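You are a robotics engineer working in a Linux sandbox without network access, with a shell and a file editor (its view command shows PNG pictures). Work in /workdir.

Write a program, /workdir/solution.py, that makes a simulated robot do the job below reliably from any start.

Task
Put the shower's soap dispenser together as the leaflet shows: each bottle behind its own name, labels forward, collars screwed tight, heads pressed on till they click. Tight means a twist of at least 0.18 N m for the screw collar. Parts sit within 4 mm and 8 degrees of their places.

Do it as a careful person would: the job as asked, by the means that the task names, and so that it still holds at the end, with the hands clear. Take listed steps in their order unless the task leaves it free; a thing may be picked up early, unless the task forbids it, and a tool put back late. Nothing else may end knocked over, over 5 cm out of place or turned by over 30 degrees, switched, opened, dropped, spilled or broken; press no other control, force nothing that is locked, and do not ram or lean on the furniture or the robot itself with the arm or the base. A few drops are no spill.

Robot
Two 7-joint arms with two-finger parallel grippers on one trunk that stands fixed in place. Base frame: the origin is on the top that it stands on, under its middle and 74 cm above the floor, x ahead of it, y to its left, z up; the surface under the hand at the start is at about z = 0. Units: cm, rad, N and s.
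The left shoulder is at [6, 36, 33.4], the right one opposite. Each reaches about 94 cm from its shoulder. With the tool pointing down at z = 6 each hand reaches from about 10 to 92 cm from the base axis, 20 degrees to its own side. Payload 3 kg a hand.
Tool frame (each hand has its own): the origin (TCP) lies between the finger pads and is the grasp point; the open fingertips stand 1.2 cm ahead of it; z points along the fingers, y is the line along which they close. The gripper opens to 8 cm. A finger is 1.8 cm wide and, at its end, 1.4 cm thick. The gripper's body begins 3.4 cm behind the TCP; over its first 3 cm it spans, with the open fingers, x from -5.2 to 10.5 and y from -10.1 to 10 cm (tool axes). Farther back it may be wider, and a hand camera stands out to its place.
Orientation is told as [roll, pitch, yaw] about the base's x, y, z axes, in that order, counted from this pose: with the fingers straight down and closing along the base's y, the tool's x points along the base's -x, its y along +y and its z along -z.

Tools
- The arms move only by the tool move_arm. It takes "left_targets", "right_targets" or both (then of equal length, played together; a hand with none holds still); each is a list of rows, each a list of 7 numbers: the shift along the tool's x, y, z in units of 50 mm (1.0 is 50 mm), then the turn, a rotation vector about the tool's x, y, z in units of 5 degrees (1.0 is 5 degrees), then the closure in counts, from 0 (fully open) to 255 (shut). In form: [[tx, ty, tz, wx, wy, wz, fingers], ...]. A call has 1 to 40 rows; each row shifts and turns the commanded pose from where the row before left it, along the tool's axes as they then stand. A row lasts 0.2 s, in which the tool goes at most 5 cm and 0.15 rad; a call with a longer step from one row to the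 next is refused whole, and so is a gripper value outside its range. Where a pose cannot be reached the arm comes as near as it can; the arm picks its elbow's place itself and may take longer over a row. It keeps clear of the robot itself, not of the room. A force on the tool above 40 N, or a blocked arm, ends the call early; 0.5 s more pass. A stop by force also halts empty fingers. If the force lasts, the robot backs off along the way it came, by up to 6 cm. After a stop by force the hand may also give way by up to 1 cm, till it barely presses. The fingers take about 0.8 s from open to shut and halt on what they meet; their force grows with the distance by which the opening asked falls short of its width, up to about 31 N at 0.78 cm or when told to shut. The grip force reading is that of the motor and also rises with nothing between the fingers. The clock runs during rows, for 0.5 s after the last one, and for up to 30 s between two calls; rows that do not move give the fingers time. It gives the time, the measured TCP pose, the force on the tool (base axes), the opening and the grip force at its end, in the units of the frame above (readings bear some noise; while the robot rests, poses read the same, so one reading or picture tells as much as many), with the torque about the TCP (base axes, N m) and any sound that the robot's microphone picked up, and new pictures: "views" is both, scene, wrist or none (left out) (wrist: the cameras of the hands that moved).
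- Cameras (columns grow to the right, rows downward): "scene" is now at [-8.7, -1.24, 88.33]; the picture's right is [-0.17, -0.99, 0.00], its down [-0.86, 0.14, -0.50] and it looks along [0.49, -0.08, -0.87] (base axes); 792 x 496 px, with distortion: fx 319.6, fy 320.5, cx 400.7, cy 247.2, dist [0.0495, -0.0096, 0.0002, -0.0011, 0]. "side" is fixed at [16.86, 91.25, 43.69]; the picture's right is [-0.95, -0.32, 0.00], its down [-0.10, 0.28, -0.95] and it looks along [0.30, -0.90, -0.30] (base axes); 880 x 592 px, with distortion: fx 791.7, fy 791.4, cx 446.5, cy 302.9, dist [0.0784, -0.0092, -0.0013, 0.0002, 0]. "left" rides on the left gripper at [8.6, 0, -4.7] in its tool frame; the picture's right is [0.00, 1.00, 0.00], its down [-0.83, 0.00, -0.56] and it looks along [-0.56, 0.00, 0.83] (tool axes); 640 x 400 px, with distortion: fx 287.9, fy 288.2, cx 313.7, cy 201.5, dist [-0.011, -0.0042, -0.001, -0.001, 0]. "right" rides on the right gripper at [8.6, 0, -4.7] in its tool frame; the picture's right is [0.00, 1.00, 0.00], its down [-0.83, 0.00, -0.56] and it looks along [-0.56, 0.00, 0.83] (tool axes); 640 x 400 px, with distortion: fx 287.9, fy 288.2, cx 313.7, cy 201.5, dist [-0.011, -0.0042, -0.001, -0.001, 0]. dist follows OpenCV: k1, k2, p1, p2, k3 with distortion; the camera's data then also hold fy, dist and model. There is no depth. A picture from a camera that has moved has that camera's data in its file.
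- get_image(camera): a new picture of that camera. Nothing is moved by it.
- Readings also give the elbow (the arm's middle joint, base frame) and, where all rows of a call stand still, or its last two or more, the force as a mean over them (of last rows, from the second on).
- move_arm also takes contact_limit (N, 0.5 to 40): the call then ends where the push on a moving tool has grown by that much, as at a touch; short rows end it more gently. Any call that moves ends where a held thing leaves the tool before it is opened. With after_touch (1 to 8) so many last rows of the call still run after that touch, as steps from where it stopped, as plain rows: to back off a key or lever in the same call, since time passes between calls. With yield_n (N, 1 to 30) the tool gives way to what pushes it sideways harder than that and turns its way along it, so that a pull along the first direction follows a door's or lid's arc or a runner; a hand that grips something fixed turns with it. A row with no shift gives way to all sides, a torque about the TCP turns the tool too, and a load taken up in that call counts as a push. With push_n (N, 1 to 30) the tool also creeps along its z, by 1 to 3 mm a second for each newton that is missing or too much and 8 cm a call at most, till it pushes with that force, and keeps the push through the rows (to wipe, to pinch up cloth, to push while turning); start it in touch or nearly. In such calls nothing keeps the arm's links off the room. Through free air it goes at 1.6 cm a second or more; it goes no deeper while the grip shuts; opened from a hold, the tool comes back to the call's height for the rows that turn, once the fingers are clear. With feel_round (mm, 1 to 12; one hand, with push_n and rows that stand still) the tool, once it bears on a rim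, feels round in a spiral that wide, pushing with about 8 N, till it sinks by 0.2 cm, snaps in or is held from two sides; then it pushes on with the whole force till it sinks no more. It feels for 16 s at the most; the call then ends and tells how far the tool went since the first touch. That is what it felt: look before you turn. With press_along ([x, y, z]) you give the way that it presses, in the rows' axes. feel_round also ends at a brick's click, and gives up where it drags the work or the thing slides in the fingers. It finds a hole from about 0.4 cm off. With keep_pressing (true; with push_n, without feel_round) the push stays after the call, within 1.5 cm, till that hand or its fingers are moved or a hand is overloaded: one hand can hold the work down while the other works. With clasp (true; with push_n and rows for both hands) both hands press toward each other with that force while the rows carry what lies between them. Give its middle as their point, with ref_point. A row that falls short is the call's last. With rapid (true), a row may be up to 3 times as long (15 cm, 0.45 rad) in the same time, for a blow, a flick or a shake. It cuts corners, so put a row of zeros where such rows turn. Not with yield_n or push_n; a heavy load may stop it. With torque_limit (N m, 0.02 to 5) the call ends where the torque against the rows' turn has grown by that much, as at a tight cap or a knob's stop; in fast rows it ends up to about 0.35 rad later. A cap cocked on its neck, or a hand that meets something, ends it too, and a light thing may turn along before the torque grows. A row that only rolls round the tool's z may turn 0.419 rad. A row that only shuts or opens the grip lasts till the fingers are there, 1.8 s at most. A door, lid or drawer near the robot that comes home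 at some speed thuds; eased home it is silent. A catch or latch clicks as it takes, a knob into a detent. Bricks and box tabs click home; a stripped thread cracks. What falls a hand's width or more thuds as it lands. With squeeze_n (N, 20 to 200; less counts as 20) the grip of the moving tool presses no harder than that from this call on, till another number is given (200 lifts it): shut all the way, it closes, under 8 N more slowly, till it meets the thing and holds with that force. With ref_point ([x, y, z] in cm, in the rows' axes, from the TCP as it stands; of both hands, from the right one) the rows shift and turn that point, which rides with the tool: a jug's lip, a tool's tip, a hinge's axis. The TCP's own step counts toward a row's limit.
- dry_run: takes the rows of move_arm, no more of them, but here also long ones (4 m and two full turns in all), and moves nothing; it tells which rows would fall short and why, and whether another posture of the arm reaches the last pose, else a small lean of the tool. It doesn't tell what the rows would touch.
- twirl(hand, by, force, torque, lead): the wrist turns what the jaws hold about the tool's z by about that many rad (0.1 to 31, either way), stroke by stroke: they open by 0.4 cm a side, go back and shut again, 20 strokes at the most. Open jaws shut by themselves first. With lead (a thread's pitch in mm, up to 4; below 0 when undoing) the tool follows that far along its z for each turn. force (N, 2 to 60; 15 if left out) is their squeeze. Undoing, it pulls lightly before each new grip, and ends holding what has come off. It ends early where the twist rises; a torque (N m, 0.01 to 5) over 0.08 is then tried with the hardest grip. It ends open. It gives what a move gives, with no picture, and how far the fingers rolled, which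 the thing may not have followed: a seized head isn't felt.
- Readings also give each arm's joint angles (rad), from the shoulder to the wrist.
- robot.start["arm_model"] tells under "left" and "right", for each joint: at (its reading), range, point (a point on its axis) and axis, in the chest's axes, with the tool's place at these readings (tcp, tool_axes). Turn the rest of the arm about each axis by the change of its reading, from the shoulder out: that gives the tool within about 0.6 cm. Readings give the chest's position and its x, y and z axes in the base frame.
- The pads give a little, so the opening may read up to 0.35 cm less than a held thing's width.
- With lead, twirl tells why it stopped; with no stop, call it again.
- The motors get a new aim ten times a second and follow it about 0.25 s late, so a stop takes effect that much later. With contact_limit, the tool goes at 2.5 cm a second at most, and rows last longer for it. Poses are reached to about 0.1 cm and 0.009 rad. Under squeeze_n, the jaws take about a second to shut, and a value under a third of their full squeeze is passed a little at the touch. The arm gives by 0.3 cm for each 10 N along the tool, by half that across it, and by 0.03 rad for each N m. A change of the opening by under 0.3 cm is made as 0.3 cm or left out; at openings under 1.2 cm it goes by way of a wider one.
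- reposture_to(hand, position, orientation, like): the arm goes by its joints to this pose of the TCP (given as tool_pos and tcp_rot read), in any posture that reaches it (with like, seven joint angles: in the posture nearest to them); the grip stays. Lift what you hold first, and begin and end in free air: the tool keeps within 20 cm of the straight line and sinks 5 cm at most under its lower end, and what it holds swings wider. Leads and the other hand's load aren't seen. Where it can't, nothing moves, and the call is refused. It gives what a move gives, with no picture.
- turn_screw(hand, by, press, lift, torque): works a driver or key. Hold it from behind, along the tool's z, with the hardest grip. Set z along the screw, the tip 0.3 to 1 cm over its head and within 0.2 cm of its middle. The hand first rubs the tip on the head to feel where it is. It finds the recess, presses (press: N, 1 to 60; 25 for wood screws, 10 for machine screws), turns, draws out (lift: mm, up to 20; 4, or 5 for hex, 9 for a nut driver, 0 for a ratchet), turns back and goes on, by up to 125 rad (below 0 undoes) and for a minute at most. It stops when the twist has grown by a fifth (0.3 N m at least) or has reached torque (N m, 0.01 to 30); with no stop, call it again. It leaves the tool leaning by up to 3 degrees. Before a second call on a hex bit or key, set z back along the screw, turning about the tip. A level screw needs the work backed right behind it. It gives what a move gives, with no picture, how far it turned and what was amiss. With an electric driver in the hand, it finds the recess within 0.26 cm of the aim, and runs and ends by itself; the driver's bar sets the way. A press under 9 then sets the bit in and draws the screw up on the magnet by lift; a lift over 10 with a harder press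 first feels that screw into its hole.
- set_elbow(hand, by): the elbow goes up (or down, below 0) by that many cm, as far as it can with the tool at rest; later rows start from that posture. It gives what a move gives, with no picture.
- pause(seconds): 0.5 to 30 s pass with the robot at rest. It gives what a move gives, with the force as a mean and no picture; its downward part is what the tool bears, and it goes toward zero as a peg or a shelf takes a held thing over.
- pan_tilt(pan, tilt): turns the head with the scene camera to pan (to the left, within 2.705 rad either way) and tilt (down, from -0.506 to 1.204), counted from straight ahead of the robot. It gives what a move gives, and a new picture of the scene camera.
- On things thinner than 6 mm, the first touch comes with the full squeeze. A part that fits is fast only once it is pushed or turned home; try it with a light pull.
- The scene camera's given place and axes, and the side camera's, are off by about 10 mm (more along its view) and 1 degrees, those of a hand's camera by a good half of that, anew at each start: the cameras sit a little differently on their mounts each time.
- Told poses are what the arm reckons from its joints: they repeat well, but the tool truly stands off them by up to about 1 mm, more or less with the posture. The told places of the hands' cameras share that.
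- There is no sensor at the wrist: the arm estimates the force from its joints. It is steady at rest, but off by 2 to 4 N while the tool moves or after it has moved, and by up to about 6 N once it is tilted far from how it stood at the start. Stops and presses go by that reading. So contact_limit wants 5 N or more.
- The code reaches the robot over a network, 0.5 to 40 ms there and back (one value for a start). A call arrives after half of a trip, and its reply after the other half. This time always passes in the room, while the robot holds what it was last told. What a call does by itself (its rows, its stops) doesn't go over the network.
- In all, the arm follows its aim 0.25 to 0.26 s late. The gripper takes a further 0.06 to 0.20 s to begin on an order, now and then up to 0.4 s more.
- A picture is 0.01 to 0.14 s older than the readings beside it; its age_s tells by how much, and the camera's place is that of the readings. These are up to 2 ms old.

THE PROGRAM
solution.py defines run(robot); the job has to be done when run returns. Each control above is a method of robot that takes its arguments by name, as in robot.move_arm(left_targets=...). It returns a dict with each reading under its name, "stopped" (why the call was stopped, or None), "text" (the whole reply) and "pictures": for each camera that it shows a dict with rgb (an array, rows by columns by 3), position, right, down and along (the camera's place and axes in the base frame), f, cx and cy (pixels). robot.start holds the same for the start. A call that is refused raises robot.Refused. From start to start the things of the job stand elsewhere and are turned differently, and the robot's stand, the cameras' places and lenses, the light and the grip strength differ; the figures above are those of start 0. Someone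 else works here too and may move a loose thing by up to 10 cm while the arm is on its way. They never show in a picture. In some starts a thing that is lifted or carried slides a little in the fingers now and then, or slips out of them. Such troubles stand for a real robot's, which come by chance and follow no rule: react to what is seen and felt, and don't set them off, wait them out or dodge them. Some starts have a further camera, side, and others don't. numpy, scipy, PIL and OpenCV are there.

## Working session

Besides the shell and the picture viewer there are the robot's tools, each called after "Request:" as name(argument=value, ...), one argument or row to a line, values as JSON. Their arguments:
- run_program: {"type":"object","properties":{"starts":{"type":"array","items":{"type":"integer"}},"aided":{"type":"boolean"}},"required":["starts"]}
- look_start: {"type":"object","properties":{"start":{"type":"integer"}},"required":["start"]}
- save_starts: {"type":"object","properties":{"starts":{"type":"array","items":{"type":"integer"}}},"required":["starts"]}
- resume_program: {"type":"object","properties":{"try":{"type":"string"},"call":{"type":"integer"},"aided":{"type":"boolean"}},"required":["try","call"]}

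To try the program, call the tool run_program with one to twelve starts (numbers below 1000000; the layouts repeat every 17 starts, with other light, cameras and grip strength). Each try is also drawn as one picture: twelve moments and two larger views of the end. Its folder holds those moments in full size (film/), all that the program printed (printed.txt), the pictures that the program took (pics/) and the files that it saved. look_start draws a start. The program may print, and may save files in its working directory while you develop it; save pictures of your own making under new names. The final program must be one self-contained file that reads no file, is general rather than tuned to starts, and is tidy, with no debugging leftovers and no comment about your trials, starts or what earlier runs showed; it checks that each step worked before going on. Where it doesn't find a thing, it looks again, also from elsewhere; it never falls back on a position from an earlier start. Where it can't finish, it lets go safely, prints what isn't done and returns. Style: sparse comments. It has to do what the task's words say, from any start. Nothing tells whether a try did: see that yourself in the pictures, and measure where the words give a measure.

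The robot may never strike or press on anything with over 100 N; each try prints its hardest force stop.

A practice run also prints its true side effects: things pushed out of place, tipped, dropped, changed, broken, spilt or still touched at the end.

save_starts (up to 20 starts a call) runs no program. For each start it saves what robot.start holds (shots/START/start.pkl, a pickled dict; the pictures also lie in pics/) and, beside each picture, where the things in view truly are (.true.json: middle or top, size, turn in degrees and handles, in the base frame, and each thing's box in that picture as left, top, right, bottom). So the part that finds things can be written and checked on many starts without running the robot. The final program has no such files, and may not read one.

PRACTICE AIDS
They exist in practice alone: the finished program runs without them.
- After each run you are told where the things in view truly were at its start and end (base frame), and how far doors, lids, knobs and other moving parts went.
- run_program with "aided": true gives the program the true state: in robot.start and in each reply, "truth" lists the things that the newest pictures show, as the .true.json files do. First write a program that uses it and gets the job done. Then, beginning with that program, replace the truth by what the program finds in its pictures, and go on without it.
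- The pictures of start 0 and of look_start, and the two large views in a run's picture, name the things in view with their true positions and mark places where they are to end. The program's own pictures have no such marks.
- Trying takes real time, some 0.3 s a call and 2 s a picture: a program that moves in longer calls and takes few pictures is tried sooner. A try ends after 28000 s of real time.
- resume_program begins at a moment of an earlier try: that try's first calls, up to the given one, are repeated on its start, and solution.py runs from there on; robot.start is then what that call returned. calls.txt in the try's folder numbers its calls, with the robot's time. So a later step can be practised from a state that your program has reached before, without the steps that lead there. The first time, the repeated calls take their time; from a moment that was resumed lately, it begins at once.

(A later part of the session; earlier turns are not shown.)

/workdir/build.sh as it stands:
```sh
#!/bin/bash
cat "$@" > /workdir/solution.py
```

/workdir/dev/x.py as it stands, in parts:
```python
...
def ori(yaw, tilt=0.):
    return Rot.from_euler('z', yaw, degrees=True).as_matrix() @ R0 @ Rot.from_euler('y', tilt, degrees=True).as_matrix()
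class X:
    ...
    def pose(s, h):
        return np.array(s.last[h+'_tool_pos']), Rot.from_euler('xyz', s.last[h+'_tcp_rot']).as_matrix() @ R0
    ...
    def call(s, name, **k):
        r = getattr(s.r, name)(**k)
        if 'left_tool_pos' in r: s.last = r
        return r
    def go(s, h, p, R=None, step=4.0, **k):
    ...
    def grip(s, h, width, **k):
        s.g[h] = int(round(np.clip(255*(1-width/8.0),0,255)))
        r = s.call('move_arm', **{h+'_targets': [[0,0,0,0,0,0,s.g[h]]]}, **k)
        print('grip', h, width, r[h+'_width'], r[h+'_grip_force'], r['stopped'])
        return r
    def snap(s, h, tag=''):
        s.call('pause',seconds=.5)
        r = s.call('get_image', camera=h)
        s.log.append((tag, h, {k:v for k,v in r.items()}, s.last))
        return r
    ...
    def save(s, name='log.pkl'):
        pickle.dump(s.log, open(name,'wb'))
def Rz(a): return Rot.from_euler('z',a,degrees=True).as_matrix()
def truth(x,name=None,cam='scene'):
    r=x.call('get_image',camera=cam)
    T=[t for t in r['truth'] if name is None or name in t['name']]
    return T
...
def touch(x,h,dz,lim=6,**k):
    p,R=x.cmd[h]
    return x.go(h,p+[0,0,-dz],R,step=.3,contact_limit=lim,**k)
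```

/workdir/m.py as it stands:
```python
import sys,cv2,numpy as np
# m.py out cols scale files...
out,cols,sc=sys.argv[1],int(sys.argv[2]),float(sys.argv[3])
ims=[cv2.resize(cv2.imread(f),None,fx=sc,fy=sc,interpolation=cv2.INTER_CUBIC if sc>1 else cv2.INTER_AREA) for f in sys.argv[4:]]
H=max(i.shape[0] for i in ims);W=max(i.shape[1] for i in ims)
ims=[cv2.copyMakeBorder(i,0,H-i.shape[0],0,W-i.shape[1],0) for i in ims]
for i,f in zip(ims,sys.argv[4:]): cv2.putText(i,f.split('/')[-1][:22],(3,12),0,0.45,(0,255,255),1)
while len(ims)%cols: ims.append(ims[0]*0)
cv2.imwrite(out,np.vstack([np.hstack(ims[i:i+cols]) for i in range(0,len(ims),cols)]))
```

Request:
resume_program(
  try="005_start0",
  call=135,
  aided=true,
)

```text
start 0: the program ran to its end; ended at 286 s after 30 calls; force stops 0; side effects: none; picture: runs/006_start0/film.png
truly, at the start (base frame, cm): dispenser caddy middle [42.0, -4.3, 1.8], turned -81.0 degrees; drip tray middle [23.5, -9.1, 1.1], turned -56.0 degrees; green dispenser bottle middle [40.4, 29.0, 6.1], turned 90.0 degrees; dip pump middle [54.7, -25.4, 8.8], turned -110.0 degrees; orange dispenser bottle middle [30.8, 24.3, 6.1], turned -74.0 degrees; dip pump middle [52.6, -31.0, 8.8], turned -110.0 degrees; blue dispenser bottle middle [46.9, 15.7, 6.1], turned -105.0 degrees; dip pump middle [50.5, -36.6, 8.8], turned -110.0 degrees; screw collar middle [35.5, -23.5, 1.0], turned 98.0 degrees; pump head middle [23.3, -24.6, 1.1], turned -113.0 degrees; screw collar middle [35.1, -29.9, 1.0], turned 73.0 degrees; pump head middle [34.6, -36.5, 1.1], turned -100.0 degrees; screw collar middle [41.5, -40.3, 1.0], turned 88.0 degrees; pump head middle [25.3, -38.2, 1.1], turned -62.0 degrees; pump stand middle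 [52.6, -31.0, 6.1], turned -110.0 degrees; leaflet middle [68.0, 25.6, 13.3], turned -88.0 degrees
truly, at the end (base frame, cm): dispenser caddy middle [42.0, -4.3, 1.8], turned -81.0 degrees; drip tray middle [38.6, -4.8, 3.9], turned -81.0 degrees; green dispenser bottle middle [43.5, 3.8, 7.1], turned -83.0 degrees; dip pump middle [43.5, 3.9, 9.8], turned -83.0 degrees; orange dispenser bottle middle [44.7, -3.9, 7.1], turned -81.0 degrees; dip pump middle [44.7, -3.9, 9.8], turned -81.0 degrees; blue dispenser bottle middle [46.0, -11.6, 7.1], turned -81.0 degrees; dip pump middle [46.0, -11.6, 9.8], turned -81.0 degrees; screw collar middle [43.5, 3.8, 12.8], turned 164.0 degrees; pump head middle [23.3, -24.6, 1.1], turned -113.0 degrees; screw collar middle [35.1, -29.9, 1.0], turned 73.0 degrees; pump head middle [34.6, -36.5, 1.1], turned -100.0 degrees; screw collar middle [41.5, -40.3, 1.0], turned 88.0 degrees; pump head middle [25.3, -38.2, 1.1], turned -62.0 degrees; leaflet middle [68.0, 25.6, 13.3], turned -88.0 degrees; pump stand middle [52.6, -31.0, 6.1], turned -110.0 degrees
d by as much as was asked; the commanded pose now lies on the row's line, as far along as the tool got"}
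   TRUE screw collar [43.5, 3.9, 13.7] 108.0 0 [12.7, 14.6]
   >> None {'right_tool_pos': [43.53, 3.78, 14.64], 'right_tcp_rot': [0.0, -0.003, 0.433], 'right_contact_force': [1.0, -0.5, -0.3], 'right_torque': [0.17, 0.19, -0.04], 'right_width': 5.08, 'fingers rolled': 6.004, 'strokes': 3}
   TRUE dispenser caddy [42.0, -4.3, 1.8] -81.0 0 [0.0, 3.6]
   TRUE drip tray [38.6, -4.8, 3.9] -81.0 0 [2.8, 4.9]
   TRUE green dispenser bottle [43.6, 3.8, 7.1] -82.0 0 [1.0, 13.2]
   TRUE dip pump [43.6, 3.8, 9.8] -83.0 0 [2.4, 17.2]
   TRUE orange dispenser bottle [44.7, -3.9, 7.1] -81.0 0 [1.0, 13.2]
   TRUE dip pump [44.7, -3.9, 9.8] -81.0 0 [2.4, 17.2]
   TRUE blue dispenser bottle [46.0, -11.6, 7.1] -81.0 0 [1.0, 13.2]
   TRUE dip pump [46.0, -11.6, 9.8] -81.0 0 [2.4, 17.2]
   TRUE screw collar [43.6, 3.8, 13.4] 130.0 0 [12.4, 14.3]
   >> None {'right_tool_pos': [43.52, 3.77, 14.34], 'right_tcp_rot': [-0.001, -0.004, 0.712], 'right_contact_force': [1.2, -0.2, -0.4], 'right_torque': [0.17, 0.27, -0.14], 'right_width': 5.08, 'fingers rolled': 6.004, 'strokes': 3}
   TRUE dispenser caddy [42.0, -4.3, 1.8] -81.0 0 [0.0, 3.6]
   TRUE drip tray [38.6, -4.8, 3.9] -81.0 0 [2.8, 4.9]
   TRUE green dispenser bottle [43.5, 3.8, 7.1] -83.0 0 [1.0, 13.2]
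   TRUE dip pump [43.6, 3.8, 9.8] -83.0 0 [2.4, 17.2]
   TRUE orange dispenser bottle [44.7, -3.9, 7.1] -81.0 0 [1.0, 13.2]
   TRUE dip pump [44.7, -3.9, 9.8] -81.0 0 [2.4, 17.2]
   TRUE blue dispenser bottle [46.0, -11.6, 7.1] -81.0 0 [1.0, 13.2]
   TRUE dip pump [46.0, -11.6, 9.8] -81.0 0 [2.4, 17.2]
   TRUE screw collar [43.5, 3.8, 13.1] 146.0 0 [12.1, 14.0]
   >> None {'right_tool_pos': [43.54, 3.74, 14.09], 'right_tcp_rot': [-0.01, 0.0, 0.996], 'right_contact_force': [-0.4, -1.3, 0.4], 'right_torque': [0.29, 0.04, 0.15], 'right_width': 5.08, 'fingers rolled': 6.004, 'strokes': 4}
   TRUE dispenser caddy [42.0, -4.3, 1.8] -81.0 0 [0.0, 3.6]
   TRUE drip tray [38.6, -4.8, 3.9] -81.0 0 [2.8, 4.9]
   TRUE green dispenser bottle [43.5, 3.8, 7.1] -83.0 0 [1.0, 13.2]
   TRUE dip pump [43.5, 3.9, 9.8] -83.0 0 [2.4, 17.2]
   TRUE orange dispenser bottle [44.7, -3.9, 7.1] -81.0 0 [1.0, 13.2]
   TRUE dip pump [44.7, -3.9, 9.8] -81.0 0 [2.4, 17.2]
   TRUE blue dispenser bottle [46.0, -11.6, 7.1] -81.0 0 [1.0, 13.2]
   TRUE dip pump [46.0, -11.6, 9.8] -81.0 0 [2.4, 17.2]
   TRUE screw collar [43.5, 3.8, 12.8] 164.0 0 [11.8, 13.7]
```

```bash
cd /workdir; head -12 runs/006_start0/printed.txt | cut -c1-420; tail -8 runs/006_start0/calls.txt; ls runs/006_start0/pics/*.png; cat dev/x.py | head -5
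```

```text
grip right 5 5.0 0.1 None
go right [ 35.55 -23.5   24.  ] -> [ 35.55 -23.52  24.03] ang 0.52 F [-0.3, 2.1, 0.4] w 5.0 q [-0.077, -0.668, 0.531, 2.882, 0.419, 0.897, 0.091] None
go right [ 35.55 -23.5    2.3 ] -> [ 35.52 -23.51   2.27] ang 0.37 F [-1.1, -0.3, 1.4] w 5.0 q [-0.017, 0.309, 0.162, 2.808, -1.079, 0.052, 1.22] None
grip right 0 3.29 30.9 None
go right [ 35.55 -23.5   22.  ] -> [ 35.59 -23.5   21.93] ang 0.16 F [1.2, 0.1, -0.2] w 3.29 q [-0.239, -0.674, 0.733, 2.889, 0.574, 0.874, -0.017] None
go right [43.52  3.83 22.  ] -> [43.53  3.82 22.08] ang 0.22 F [-0.1, -2.0, 0.7] w 3.29 q [-0.3, 0.332, 1.145, 2.185, -0.398, 0.855, 0.935] None
go right [43.52  3.83 20.  ] -> [43.46  3.84 20.06] ang 0.22 F [1.7, -0.8, 1.4] w 3.29 q [-0.251, 0.37, 1.091, 2.197, -0.449, 0.819, 0.969] None
go right [43.52  3.83 13.  ] -> [43.49  3.85 14.99] ang 0.22 F [-0.7, -2.0, 2.3] w 3.29 q [-0.147, 0.478, 0.965, 2.203, -0.588, 0.742, 1.059] stopped in row 19 (right hand): the force on the tool changed by as much as was asked; the commanded pose now lies on the row's line, as far along as the tool got
   >> stopped in row 19 (right hand): the force on the tool changed by as much as was asked; the commanded pose now lies on the row's line, as far along as the tool got {'right_tool_pos': [43.49, 3.85, 14.99], 'right_tcp_rot': [0.003, 0.002, 0.157], 'right_contact_force': [-0.7, -2.0, 2.3], 'right_torque': [0.28, -0.13, 0.02], 'right_width': 3.29, "right joints allow a turn about the tool's z of": [1.222, -5.061], 's
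   TRUE screw collar [43.5, 3.9, 13.7] 108.0 0 [12.7, 14.6]
   >> None {'right_tool_pos': [43.53, 3.78, 14.64], 'right_tcp_rot': [0.0, -0.003, 0.433], 'right_contact_force': [1.0, -0.5, -0.3], 'right_torque': [0.17, 0.19, -0.04], 'right_width': 5.08, 'fingers rolled': 6.004, 'strokes': 3}
   TRUE dispenser caddy [42.0, -4.3, 1.8] -81.0 0 [0.0, 3.6]
158 255.6 s pause
159 255.6 s get_image
160 255.6 s get_image
161 285.3 s twirl
162 285.3 s get_image
163 286.4 s pause
164 286.4 s get_image
165 286.4 s get_image
runs/006_start0/pics/170_right.png
runs/006_start0/pics/175_right.png
runs/006_start0/pics/177_scene.png
runs/006_start0/pics/179_right.png
runs/006_start0/pics/182_scene.png
runs/006_start0/pics/184_right.png
runs/006_start0/pics/185_side.png
runs/006_start0/pics/188_scene.png
runs/006_start0/pics/190_right.png
runs/006_start0/pics/191_side.png
runs/006_start0/pics/194_scene.png
runs/006_start0/pics/196_right.png
runs/006_start0/pics/197_side.png
import numpy as np, pickle, time
from scipy.spatial.transform import Rotation as Rot
R0 = np.diag([-1., 1., -1.])
def ori(yaw, tilt=0.):
    return Rot.from_euler('z', yaw, degrees=True).as_matrix() @ R0 @ Rot.from_euler('y', tilt, degrees=True).as_matrix()
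```

```bash
cd /workdir; cat > dev/e1.py <<'EOF'
def run(robot):
    x = X(robot)
    C=np.array([41.98,-4.31,0]);cy=-80.94
    cad=lambda a,b,z: C+Rz(cy)@[a,b,z]
    h='right'; x.g[h]=93
    def rep(r):
        print('   >>',r['stopped'],{k:v for k,v in r.items() if k not in robot.start or k in (h+'_tool_pos',h+'_tcp_rot',h+'_width',h+'_torque',h+'_contact_force')})
    def t2(*n):
        for t in truth(x):
            if any(a in t['name'] for a in n) and (t['centre'][2]>3 or 'caddy' in t['name']): print('   TRUE',t['name'],t['centre'],t['yaw'],t['tilt'],t['foot_top_z'])
    r=x.call('twirl',hand=h,by=6.0,lead=3,torque=0.25,force=20); rep(r); print(r['text'][-500:]); t2('collar','green','caddy')
    x.cmd[h]=x.pose(h)
    x.snap(h)
    x.go(h,cad(-7.8,2.8,24),ori(cy+90))
    for p,yaw,i in [([34.6,-36.5],-100,-1)]:
        p=np.array([*p,0])+Rz(yaw)@[0,1.5,0]
        x.grip(h,5)
        x.go(h,p+[0,0,24],ori(yaw+90)); x.go(h,p+[0,0,1.7]); x.grip(h,0); x.go(h,p+[0,0,22]); x.snap(h)
        x.go(h,cad(7.8*i,2.8,22),ori(cy+90)); x.go(h,cad(7.8*i,2.8,20)); x.snap(h); r=touch(x,h,3,5); rep(r); t2('head'); x.snap(h)
        for k in range(8):
            p,R=x.cmd[h]; r=x.go(h,p+[0,0,-.2]); rep(r); t2('head','dip')
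            if r[h+'_contact_force'][2]>30: break
        x.call('get_image',camera='side')
        x.grip(h,4); x.go(h,cad(7.8*i,2.8,24)); t2('head','dip'); x.snap(h);x.call('get_image',camera='side')
    x.save()
EOF
./build.sh dev/x.py dev/e1.py
```

```text
(no output)
```

Request:
resume_program(
  try="006_start0",
  call=163,
  aided=true,
)

```text
start 0: the program ran to its end; ended at 359 s after 43 calls; force stops 0; side effects: none; picture: runs/007_start0/film.png
truly, at the start (base frame, cm): dispenser caddy middle [42.0, -4.3, 1.8], turned -81.0 degrees; drip tray middle [23.5, -9.1, 1.1], turned -56.0 degrees; green dispenser bottle middle [40.4, 29.0, 6.1], turned 90.0 degrees; dip pump middle [54.7, -25.4, 8.8], turned -110.0 degrees; orange dispenser bottle middle [30.8, 24.3, 6.1], turned -74.0 degrees; dip pump middle [52.6, -31.0, 8.8], turned -110.0 degrees; blue dispenser bottle middle [46.9, 15.7, 6.1], turned -105.0 degrees; dip pump middle [50.5, -36.6, 8.8], turned -110.0 degrees; screw collar middle [35.5, -23.5, 1.0], turned 98.0 degrees; pump head middle [23.3, -24.6, 1.1], turned -113.0 degrees; screw collar middle [35.1, -29.9, 1.0], turned 73.0 degrees; pump head middle [34.6, -36.5, 1.1], turned -100.0 degrees; screw collar middle [41.5, -40.3, 1.0], turned 88.0 degrees; pump head middle [25.3, -38.2, 1.1], turned -62.0 degrees; pump stand middle [52.6, -31.0, 6.1], turned -110.0 degrees; leaflet middle [68.0, 25.6, 13.3], turned -88.0 degrees
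truly, at the end (base frame, cm): dispenser caddy middle [42.0, -4.3, 1.8], turned -81.0 degrees; drip tray middle [38.6, -4.8, 3.9], turned -81.0 degrees; green dispenser bottle middle [43.6, 3.9, 7.1], turned -81.0 degrees; dip pump middle [43.6, 3.9, 9.8], turned -82.0 degrees; orange dispenser bottle middle [44.7, -3.9, 7.1], turned -81.0 degrees; dip pump middle [44.7, -3.9, 9.8], turned -81.0 degrees; blue dispenser bottle middle [46.0, -11.6, 7.1], turned -81.0 degrees; dip pump middle [46.0, -11.6, 9.8], turned -81.0 degrees; screw collar middle [43.6, 3.9, 12.7], turned 102.0 degrees; pump head middle [23.3, -24.6, 1.1], turned -113.0 degrees; screw collar middle [35.1, -29.9, 1.0], turned 73.0 degrees; pump head middle [42.1, 3.7, 17.5], turned -80.0 degrees; screw collar middle [41.5, -40.3, 1.0], turned 88.0 degrees; pump head middle [25.3, -38.2, 1.1], turned -62.0 degrees; leaflet middle [68.0, 25.6, 13.3], turned -88.0 degrees; pump stand middle [52.6, -31.0, 6.1], turned -110.0 degrees
43.6, 4.0, 9.8] -82.0 0 [2.4, 17.2]
   TRUE dip pump [44.7, -3.9, 9.8] -81.0 0 [2.4, 17.2]
   TRUE dip pump [46.0, -11.6, 9.8] -81.0 0 [2.4, 17.2]
   TRUE pump head [42.2, 3.7, 17.9] -80.0 0 [16.8, 19.0]
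go right [43.45  3.91 17.41] -> [43.59  3.99 18.34] ang 0.42 F [-1.9, -2.9, 19.7] w 2.13 q [1.059, 0.213, -0.244, 2.225, 0.077, 0.7, 0.609] None
   >> None {'right_tool_pos': [43.59, 3.99, 18.34], 'right_tcp_rot': [0.007, -0.01, 0.153], 'right_contact_force': [-1.9, -2.9, 19.7], 'right_torque': [0.2, -0.01, -0.01], 'right_width': 2.13, "right joints allow a turn about the tool's z of": [1.571, -4.363]}
   TRUE dip pump [43.6, 4.0, 9.8] -82.0 0 [2.4, 17.2]
   TRUE dip pump [44.7, -3.9, 9.8] -81.0 0 [2.4, 17.2]
   TRUE dip pump [46.0, -11.6, 9.8] -81.0 0 [2.4, 17.2]
   TRUE pump head [42.2, 3.8, 17.9] -80.0 1 [16.8, 18.9]
go right [43.45  3.91 17.21] -> [43.58  3.98 18.21] ang 0.42 F [-2.5, -3.8, 21.1] w 2.13 q [1.059, 0.215, -0.243, 2.225, 0.079, 0.698, 0.607] None
   >> None {'right_tool_pos': [43.58, 3.98, 18.21], 'right_tcp_rot': [0.007, -0.01, 0.153], 'right_contact_force': [-2.5, -3.8, 21.1], 'right_torque': [0.18, 0.05, 0.16], 'right_width': 2.13, "right joints allow a turn about the tool's z of": [1.571, -4.363]}
   TRUE dip pump [43.6, 4.0, 9.8] -82.0 0 [2.4, 17.2]
   TRUE dip pump [44.7, -3.9, 9.8] -81.0 0 [2.4, 17.2]
   TRUE dip pump [46.0, -11.6, 9.8] -81.0 0 [2.4, 17.2]
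   TRUE pump head [42.2, 3.8, 17.9] -80.0 2 [16.7, 19.0]
go right [43.58  3.98 18.01] -> [43.58  4.01 17.9 ] ang 0.13 F [-3.4, -3.7, 19.9] w 2.13 q [1.058, 0.222, -0.241, 2.225, 0.08, 0.691, 0.606] None
   >> None {'right_tool_pos': [43.58, 4.01, 17.9], 'right_tcp_rot': [0.005, -0.011, 0.153], 'right_contact_force': [-3.4, -3.7, 19.9], 'right_torque': [0.04, 0.06, 0.1], 'right_width': 2.13, "right joints allow a turn about the tool's z of": [1.571, -4.363], 'heard': 'snap'}
   TRUE dip pump [43.6, 4.0, 9.8] -82.0 0 [2.4, 17.2]
   TRUE dip pump [44.7, -3.9, 9.8] -81.0 0 [2.4, 17.2]
   TRUE dip pump [46.0, -11.6, 9.8] -81.0 0 [2.4, 17.2]
   TRUE pump head [42.2, 3.8, 17.5] -80.0 2 [16.4, 18.6]
grip right 4 4.03 0.0 None
go right [43.52  3.83 24.  ] -> [43.48  3.77 23.05] ang 0.37 F [-0.9, -0.9, -0.2] w 4.03 q [1.054, 0.124, -0.243, 2.197, 0.04, 0.819, 0.634] None
   TRUE dip pump [43.6, 3.9, 9.8] -82.0 0 [2.4, 17.2]
   TRUE dip pump [44.7, -3.9, 9.8] -81.0 0 [2.4, 17.2]
   TRUE dip pump [46.0, -11.6, 9.8] -81.0 0 [2.4, 17.2]
   TRUE pump head [42.1, 3.7, 17.5] -80.0 2 [16.4, 18.6]
```

```bash
cd /workdir; grep -v "TRUE dip" runs/007_start0/printed.txt | cut -c1-700 | sed "s/, \"right joints allow[^]]*]//" | grep -v "^   >> None {'right_tool_pos': \[43.[0-9]*, [0-9.]*, 1[78]" | head -50;  F=($(ls runs/007_start0/pics/*_right.png | sort)); S=($(ls runs/007_start0/pics/*_side.png | sort)); python3 -c "
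import cv2,sys
for i,f in enumerate(sys.argv[1:]): cv2.imwrite(f'v/s{i}.png',cv2.resize(cv2.imread(f)[160:360,340:660],None,fx=2,fy=2,interpolation=cv2.INTER_CUBIC))" ${S[@]}; python3 m.py v/a.png 3 0.8 runs/006_start0/pics/170_right.png runs/006_start0/pics/175_right.png runs/006_start0/pics/179_right.png ${F[@]} v/s0.png
```

```text
   >> the twist at the wrist rose to the torque asked for {'right_tool_pos': [43.81, 3.85, 14.02], 'right_tcp_rot': [0.002, 0.007, 1.938], 'right_contact_force': [1.3, -1.5, 1.6], 'right_torque': [0.29, 0.24, -0.01], 'right_width': 5.0, 'fingers rolled': 3.142, 'strokes': 5}
002, 0.007, 1.938]
right_contact_force: [1.3, -1.5, 1.6]
right_mean force: [1.05, -1.68, 1.61]
right_torque: [0.29, 0.24, -0.01]
right_width: 5.0
right_grip_force: 0.1
right_joint angles: [0.208, 0.363, 0.599, 2.213, -0.342, 0.658, -0.887]
right_elbow: [22.19, -27.81, 60.5]
chest position: [0.01, -0.01, 33.4]
chest axes: [[1.0, 0.0, 0.0], [0.0, 1.0, 0.0], [0.0, 0.0, 1.0]]
head pan, tilt: [-0.168, 1.049]
fingers rolled: 3.142
strokes: 5
stopped: the twist at the wrist rose to the torque asked for
   TRUE dispenser caddy [42.0, -4.3, 1.8] -81.0 0 [0.0, 3.6]
   TRUE green dispenser bottle [43.5, 3.8, 7.1] -80.0 0 [1.0, 13.2]
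   TRUE screw collar [43.5, 3.8, 12.7] 102.0 0 [11.8, 13.7]
go right [43.52  3.83 24.  ] -> [43.47  3.83 23.96] ang 0.41 F [0.3, -1.8, -0.5] w 5.0 q [0.372, 0.119, 0.452, 2.189, -0.073, 0.843, 0.714] None
grip right 5 5.0 0.2 None
go right [ 36.08 -36.76  24.  ] -> [ 35.97 -36.69  23.81] ang 0.19 F [1.0, -1.6, -0.5] w 5.0 q [-0.009, -0.677, -0.019, 2.955, -0.01, 0.862, 0.155] None
go right [ 36.08 -36.76   1.7 ] -> [ 36.02 -36.65   1.46] ang 0.27 F [0.1, -1.5, 0.4] w 5.0 q [-0.031, 0.319, 0.218, 2.883, 0.864, -0.086, -0.515] None
grip right 0 2.1 31.3 None
go right [ 36.08 -36.76  22.  ] -> [ 35.94 -36.62  21.72] ang 0.14 F [1.0, -1.4, -0.7] w 2.1 q [0.447, -0.702, -0.565, 2.962, -0.473, 0.857, 0.49] None
go right [43.52  3.83 22.  ] -> [43.47  3.79 21.87] ang 0.57 F [1.5, -1.2, 0.4] w 2.1 q [1.021, 0.141, -0.208, 2.211, 0.038, 0.784, 0.635] None
go right [43.52  3.83 20.  ] -> [43.46  3.9  19.9 ] ang 0.36 F [-0.1, -1.4, 1.5] w 2.1 q [1.016, 0.18, -0.199, 2.218, 0.049, 0.744, 0.627] None
go right [43.52  3.83 17.  ] -> [43.45  3.91 18.61] ang 0.36 F [1.1, -0.5, -0.8] w 2.1 q [1.063, 0.206, -0.246, 2.222, 0.073, 0.716, 0.611] stopped in row 7 (right hand): the force on the tool changed by as much as was asked; the commanded pose now lies on the row's line, as far along as the tool got
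   >> stopped in row 7 (right hand): the force on the tool changed by as much as was asked; the commanded pose now lies on the row's line, as far along as the tool got {'right_tool_pos': [43.45, 3.91, 18.61], 'right_tcp_rot': [0.002, -0.005, 0.155], 'right_contact_force': [1.1, -0.5, -0.8], 'right_torque': [0.27, 0.08, 0.0], 'right_width': 2.1, 'stopped in row 7 (right hand)': "the force on the tool changed by as much as was asked; the commanded pose now lies on the row's line, as far along as the tool got"}
   TRUE pump head [42.1, 3.7, 18.1] -80.0 0 [17.0, 19.2]
go right [43.45  3.91 18.41] -> [43.49  3.92 18.56] ang 0.06 F [0.7, -1.1, 2.9] w 2.1 q [1.061, 0.208, -0.246, 2.222, 0.075, 0.712, 0.609] None
   TRUE pump head [42.1, 3.7, 18.0] -80.0 0 [17.0, 19.1]
go right [43.45  3.91 18.21] -> [43.56  3.96 18.55] ang 0.13 F [0.2, -1.7, 7.1] w 2.1 q [1.061, 0.209, -0.246, 2.222, 0.075, 0.712, 0.609] None
   TRUE pump head [42.1, 3.8, 18.0] -80.0 0 [17.0, 19.1]
go right [43.45  3.91 18.01] -> [43.58  3.94 18.53] ang 0.21 F [0.7, -1.0, 10.8] w 2.1 q [1.059, 0.209, -0.244, 2.224, 0.077, 0.709, 0.607] None
   TRUE pump head [42.2, 3.7, 18.0] -80.0 0 [17.0, 19.1]
go right [43.45  3.91 17.81] -> [43.54  3.94 18.42] ang 0.29 F [0.0, -1.9, 14.8] w 2.1 q [1.061, 0.209, -0.244, 2.225, 0.077, 0.705, 0.609] None
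   TRUE pump head [42.1, 3.7, 17.9] -80.0 0 [16.9, 19.0]
go right [43.45  3.91 17.61] -> [43.59  3.95 18.37] ang 0.29 F [-2.7, -2.1, 17.1] w 2.1 q [1.059, 0.211, -0.244, 2.224, 0.079, 0.703, 0.607] None
   TRUE pump head [42.2, 3.7, 17.9] -80.0 0 [16.8, 19.0]
go right [43.45  3.91 17.41] -> [43.59  3.99 18.34] ang 0.42 F [-1.9, -2.9, 19.7] w 2.13 q [1.059, 0.213, -0.244, 2.225, 0.077, 0.7, 0.609] None
   TRUE pump head [42.2, 3.8, 17.9] -80.0 1 [16.8, 18.9]
go right [43.45  3.91 17.21] -> [43.58  3.98 18.21] ang 0.42 F [-2.5, -3.8, 21.1] w 2.13 q [1.059, 0.215, -0.243, 2.225, 0.079, 0.698, 0.607] None
   TRUE pump head [42.2, 3.8, 17.9] -80.0 2 [16.7, 19.0]
go right [43.58  3.98 18.01] -> [43.58  4.01 17.9 ] ang 0.13 F [-3.4, -3.7, 19.9] w 2.13 q [1.058, 0.222, -0.241, 2.225, 0.08, 0.691, 0.606] None
   TRUE pump head [42.2, 3.8, 17.5] -80.0 2 [16.4, 18.6]
grip right 4 4.03 0.0 None
go right [43.52  3.83 24.  ] -> [43.48  3.77 23.05] ang 0.37 F [-0.9, -0.9, -0.2] w 4.03 q [1.054, 0.124, -0.243, 2.197, 0.04, 0.819, 0.634] None
   TRUE pump head [42.1, 3.7, 17.5] -80.0 2 [16.4, 18.6]
```

View /workdir/v/a.png

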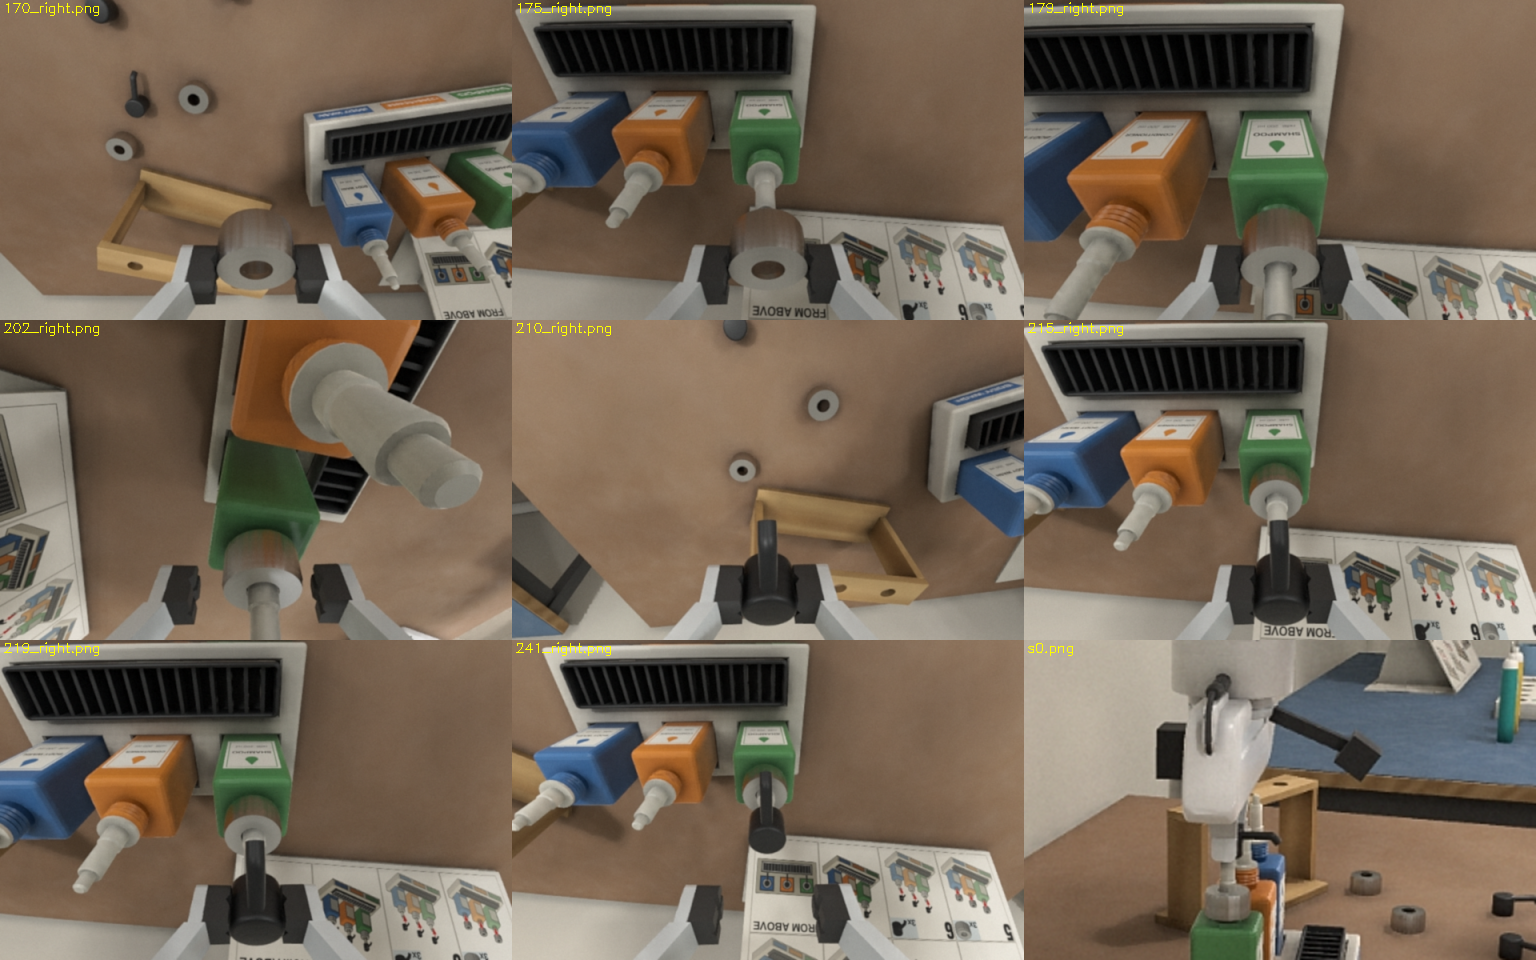

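```bash
cd /workdir; cat > dev/e1.py <<'EOF'
def run(robot):
    x = X(robot)
    C=np.array([41.98,-4.31,0]);cy=-80.94
    cad=lambda a,b,z: C+Rz(cy)@[a,b,z]
    h='right'; x.g[h]=93
    def rep(r):
        print('   >>',r['stopped'],r['time_s'],{k:v for k,v in r.items() if (k not in robot.start and 'allow' not in k) or k in (h+'_tool_pos',h+'_tcp_rot',h+'_torque')})
    def t2(*n):
        print('   TRUE',[(t['name'][:7],t['centre'],t['yaw']) for t in truth(x) if any(a in t['name'] for a in n) and (t['centre'][2]>3 or 'caddy' in t['name'])])
    for tq in (.1,.15,.2,.25,.3,.4,.5,.7,1.0):
        r=x.call('twirl',hand=h,by=2.0,lead=3,torque=tq,force=20); print('TQ',tq); rep(r); t2('collar','green','caddy')
    x.cmd[h]=x.pose(h)
    x.go(h,x.cmd[h][0]+[0,0,22])
    t=time.time()
    for p,o,like in [([40,-20,35],[0,0,0],[.44,-.4,0,2.5,0,1.05,.44]),([40,-20,35],[0,0,0],[.0,-.5,.5,2.5,.25,1.05,.3]),([30,-30,35],[0,0,2.5],[.2,-.7,0,2.8,0,1.05,-2.3]),([30,-12,25],[0,0,0],[.7,-.5,0,2.8,0,.9,.7])]:
        try:
            r=x.call('reposture_to',hand=h,position=p,orientation=o,like=like); rep(r); print(r[h+'_joint angles'],time.time()-t)
        except robot.Refused as e: print('refused',e)
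    x.cmd[h]=x.pose(h)
    x.go(h,[30,-10,25],ori(90));x.go(h,[22,-12,25],ori(150,-10)); x.snap(h,'post')
    x.go(h,[30,-10,30],ori(90))
    x.go('left',[40,22,32],ori(0)); x.go(h,[40,-8,50],ori(90,-20)); x.snap(h,'hand')
    x.go('left',[40,22,32],ori(-90)); x.snap(h,'hand');x.call('get_image',camera='side')
    x.go('left',[40,22,32],ori(90)); x.snap(h,'hand');x.call('get_image',camera='side')
    x.save()
EOF
./build.sh dev/x.py dev/e1.py
```

```text
(no output)
```

Request:
resume_program(
  try="006_start0",
  call=163,
  aided=true,
)

```text
start 0: the program ran to its end; ended at 500 s after 40 calls; force stops 0; side effects: none; picture: runs/008_start0/film.png
truly, at the start (base frame, cm): dispenser caddy middle [42.0, -4.3, 1.8], turned -81.0 degrees; drip tray middle [23.5, -9.1, 1.1], turned -56.0 degrees; green dispenser bottle middle [40.4, 29.0, 6.1], turned 90.0 degrees; dip pump middle [54.7, -25.4, 8.8], turned -110.0 degrees; orange dispenser bottle middle [30.8, 24.3, 6.1], turned -74.0 degrees; dip pump middle [52.6, -31.0, 8.8], turned -110.0 degrees; blue dispenser bottle middle [46.9, 15.7, 6.1], turned -105.0 degrees; dip pump middle [50.5, -36.6, 8.8], turned -110.0 degrees; screw collar middle [35.5, -23.5, 1.0], turned 98.0 degrees; pump head middle [23.3, -24.6, 1.1], turned -113.0 degrees; screw collar middle [35.1, -29.9, 1.0], turned 73.0 degrees; pump head middle [34.6, -36.5, 1.1], turned -100.0 degrees; screw collar middle [41.5, -40.3, 1.0], turned 88.0 degrees; pump head middle [25.3, -38.2, 1.1], turned -62.0 degrees; pump stand middle [52.6, -31.0, 6.1], turned -110.0 degrees; leaflet middle [68.0, 25.6, 13.3], turned -88.0 degrees
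truly, at the end (base frame, cm): dispenser caddy middle [42.0, -4.3, 1.8], turned -81.0 degrees; drip tray middle [38.6, -4.8, 3.9], turned -81.0 degrees; green dispenser bottle middle [43.6, 3.9, 7.1], turned -81.0 degrees; dip pump middle [43.6, 3.9, 9.8], turned -82.0 degrees; orange dispenser bottle middle [44.7, -3.9, 7.1], turned -81.0 degrees; dip pump middle [44.7, -3.9, 9.8], turned -81.0 degrees; blue dispenser bottle middle [46.0, -11.6, 7.1], turned -81.0 degrees; dip pump middle [46.0, -11.6, 9.8], turned -81.0 degrees; screw collar middle [43.6, 3.9, 12.7], turned 100.0 degrees; pump head middle [23.3, -24.6, 1.1], turned -113.0 degrees; screw collar middle [35.1, -29.9, 1.0], turned 73.0 degrees; pump head middle [34.6, -36.5, 1.1], turned -100.0 degrees; screw collar middle [41.5, -40.3, 1.0], turned 88.0 degrees; pump head middle [25.3, -38.2, 1.1], turned -62.0 degrees; leaflet middle [68.0, 25.6, 13.3], turned -88.0 degrees
, 14.02], 'right_tcp_rot': [-0.01, -0.012, 0.016], 'right_torque': [0.31, 0.07, -0.01], 'fingers rolled': 2.007, 'strokes': 3}
   TRUE [('dispens', [42.0, -4.3, 1.8], -81.0), ('green d', [43.6, 3.9, 7.1], -81.0), ('screw c', [43.6, 3.9, 12.7], 100.0)]
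TQ 1.0
   >> None 461.5 {'right_tool_pos': [43.46, 3.87, 14.03], 'right_tcp_rot': [-0.017, -0.007, 0.134], 'right_torque': [0.18, 0.25, 0.02], 'fingers rolled': 2.007, 'strokes': 3}
   TRUE [('dispens', [42.0, -4.3, 1.8], -81.0), ('green d', [43.6, 3.9, 7.1], -81.0), ('screw c', [43.6, 3.9, 12.7], 100.0)]
go right [43.46  3.87 36.03] -> [43.64  3.96 35.9 ] ang 0.0 F [0.8, -2.2, 1.6] w 5.08 q [0.511, -0.012, 0.307, 2.011, -0.014, 1.148, 0.691] None
   >> None 465.8 {'right_tool_pos': [40.03, -20.02, 35.0], 'right_tcp_rot': [0.002, -0.004, -0.002], 'right_torque': [0.18, 0.17, 0.03]}
[0.41, -0.552, 0.026, 2.564, 0.016, 1.124, 0.428] 1.258721113204956
   >> None 467.3 {'right_tool_pos': [40.02, -19.99, 34.96], 'right_tcp_rot': [0.0, -0.002, -0.002], 'right_torque': [0.32, 0.2, 0.03]}
[-0.005, -0.599, 0.398, 2.559, 0.241, 1.152, 0.232] 2.2796413898468018
   >> None 471.3 {'right_tool_pos': [30.08, -29.96, 34.91], 'right_tcp_rot': [0.002, 0.002, 2.499], 'right_torque': [0.03, 0.18, 0.01]}
[0.291, -1.047, -0.037, 2.848, -0.035, 1.342, -2.217] 4.8612236976623535
   >> None 476.0 {'right_tool_pos': [30.05, -12.01, 24.96], 'right_tcp_rot': [0.003, 0.0, 0.002], 'right_torque': [0.43, 0.22, 0.02]}
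[0.71, -0.541, 0.079, 2.831, 0.058, 0.85, 0.738] 8.134709119796753
go right [ 30 -10  25] -> [ 30.   -10.01  24.9 ] ang 0.29 F [0.0, -2.0, 0.1] w 5.08 q [1.019, -0.492, -0.206, 2.786, -0.127, 0.848, -0.648] None
go right [ 22 -12  25] -> [ 21.92 -11.96  24.97] ang 0.35 F [0.2, -0.1, -0.1] w 5.08 q [1.279, -0.792, -0.435, 2.955, -0.168, 0.955, -1.552] None
go right [ 30 -10  30] -> [30.05 -9.95 29.92] ang 0.56 F [-0.7, -0.6, -0.2] w 5.08 q [0.997, -0.574, -0.166, 2.707, -0.11, 1.011, -0.648] None
go left [40 22 32] -> [39.96 22.   31.98] ang 0.21 F [-0.1, 2.3, 1.4] w 0.0 q [0.276, -0.552, 0.108, 2.639, 0.068, 1.056, 0.333] None
go right [40 -8 50] -> [39.99 -7.93 49.95] ang 0.26 F [-0.4, -1.2, 1.3] w 5.08 q [1.072, -0.55, -0.386, 2.217, 0.07, 1.21, -0.869] None
go left [40 22 32] -> [39.94 22.   31.97] ang 0.17 F [-1.1, 0.5, 1.9] w 0.0 q [0.574, -0.557, -0.173, 2.641, -0.103, 1.056, -1.094] None
go left [40 22 32] -> [39.95 22.   32.04] ang 0.32 F [-0.3, 0.0, 0.4] w 0.0 q [-0.038, -0.595, 0.403, 2.632, 0.25, 1.084, 1.756] None
```

```bash
cd /workdir; head -30 runs/008_start0/printed.txt | cut -c1-330;  F=($(ls runs/008_start0/pics/*_right.png | sort)); S=($(ls runs/008_start0/pics/*_side.png | sort)); python3 -c "
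import cv2,sys
for i,f in enumerate(sys.argv[1:]): cv2.imwrite(f'v/s{i}.png',cv2.imread(f)[0:400,150:790])" ${S[@]}; python3 m.py v/a.png 3 0.8 ${F[@]} v/s0.png v/s1.png
```

```text
TQ 0.1
   >> the twist at the wrist rose to the torque asked for 301.4 {'right_tool_pos': [43.49, 3.8, 14.04], 'right_tcp_rot': [-0.014, -0.01, 0.73], 'right_torque': [0.11, 0.07, 0.07], 'fingers rolled': 0.733, 'strokes': 2}
   TRUE [('dispens', [42.0, -4.3, 1.8], -81.0), ('green d', [43.5, 3.8, 7.1], -79.0), ('screw c', [43.5, 3.8, 12.7], 107.0)]
TQ 0.15
   >> the twist at the wrist rose to the torque asked for 314.2 {'right_tool_pos': [43.52, 3.8, 14.02], 'right_tcp_rot': [-0.009, -0.011, 0.417], 'right_torque': [0.07, 0.02, -0.01], 'fingers rolled': 0.209, 'strokes': 2}
   TRUE [('dispens', [42.0, -4.3, 1.8], -81.0), ('green d', [43.6, 3.8, 7.1], -81.0), ('screw c', [43.6, 3.8, 12.7], 101.0)]
TQ 0.2
   >> the twist at the wrist rose to the torque asked for 326.7 {'right_tool_pos': [43.54, 3.82, 14.01], 'right_tcp_rot': [-0.002, -0.009, 0.295], 'right_torque': [0.06, 0.13, 0.05], 'fingers rolled': 0.035, 'strokes': 2}
   TRUE [('dispens', [42.0, -4.3, 1.8], -81.0), ('green d', [43.5, 3.8, 7.1], -79.0), ('screw c', [43.5, 3.8, 12.7], 103.0)]
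TQ 0.25
   >> the twist at the wrist rose to the torque asked for 340.6 {'right_tool_pos': [43.55, 3.77, 14.05], 'right_tcp_rot': [0.0, -0.011, -0.162], 'right_torque': [0.15, -0.01, 0.0], 'fingers rolled': 0.209, 'strokes': 2}
   TRUE [('dispens', [42.0, -4.3, 1.8], -81.0), ('green d', [43.5, 3.8, 7.1], -79.0), ('screw c', [43.5, 3.8, 12.7], 102.0)]
TQ 0.3
   >> None 367.3 {'right_tool_pos': [43.63, 3.8, 14.03], 'right_tcp_rot': [-0.002, -0.012, -0.34], 'right_torque': [0.31, 0.16, 0.01], 'fingers rolled': 2.007, 'strokes': 3}
   TRUE [('dispens', [42.0, -4.3, 1.8], -81.0), ('green d', [43.5, 3.8, 7.1], -83.0), ('screw c', [43.5, 3.8, 12.7], 99.0)]
TQ 0.4
   >> None 390.6 {'right_tool_pos': [43.6, 3.81, 14.07], 'right_tcp_rot': [-0.004, -0.009, -0.222], 'right_torque': [0.37, 0.06, 0.06], 'fingers rolled': 2.007, 'strokes': 3}
   TRUE [('dispens', [42.0, -4.3, 1.8], -81.0), ('green d', [43.5, 3.8, 7.1], -83.0), ('screw c', [43.5, 3.8, 12.7], 99.0)]
TQ 0.5
   >> None 415.0 {'right_tool_pos': [43.53, 3.82, 13.99], 'right_tcp_rot': [-0.012, -0.009, -0.103], 'right_torque': [0.27, 0.27, -0.04], 'fingers rolled': 2.007, 'strokes': 3}
   TRUE [('dispens', [42.0, -4.3, 1.8], -81.0), ('green d', [43.5, 3.9, 7.1], -81.0), ('screw c', [43.5, 3.9, 12.7], 101.0)]
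TQ 0.7
   >> None 438.5 {'right_tool_pos': [43.53, 3.97, 14.02], 'right_tcp_rot': [-0.01, -0.012, 0.016], 'right_torque': [0.31, 0.07, -0.01], 'fingers rolled': 2.007, 'strokes': 3}
   TRUE [('dispens', [42.0, -4.3, 1.8], -81.0), ('green d', [43.6, 3.9, 7.1], -81.0), ('screw c', [43.6, 3.9, 12.7], 100.0)]
TQ 1.0
   >> None 461.5 {'right_tool_pos': [43.46, 3.87, 14.03], 'right_tcp_rot': [-0.017, -0.007, 0.134], 'right_torque': [0.18, 0.25, 0.02], 'fingers rolled': 2.007, 'strokes': 3}
   TRUE [('dispens', [42.0, -4.3, 1.8], -81.0), ('green d', [43.6, 3.9, 7.1], -81.0), ('screw c', [43.6, 3.9, 12.7], 100.0)]
go right [43.46  3.87 36.03] -> [43.64  3.96 35.9 ] ang 0.0 F [0.8, -2.2, 1.6] w 5.08 q [0.511, -0.012, 0.307, 2.011, -0.014, 1.148, 0.691] None
   >> None 465.8 {'right_tool_pos': [40.03, -20.02, 35.0], 'right_tcp_rot': [0.002, -0.004, -0.002], 'right_torque': [0.18, 0.17, 0.03]}
[0.41, -0.552, 0.026, 2.564, 0.016, 1.124, 0.428] 1.258721113204956
```

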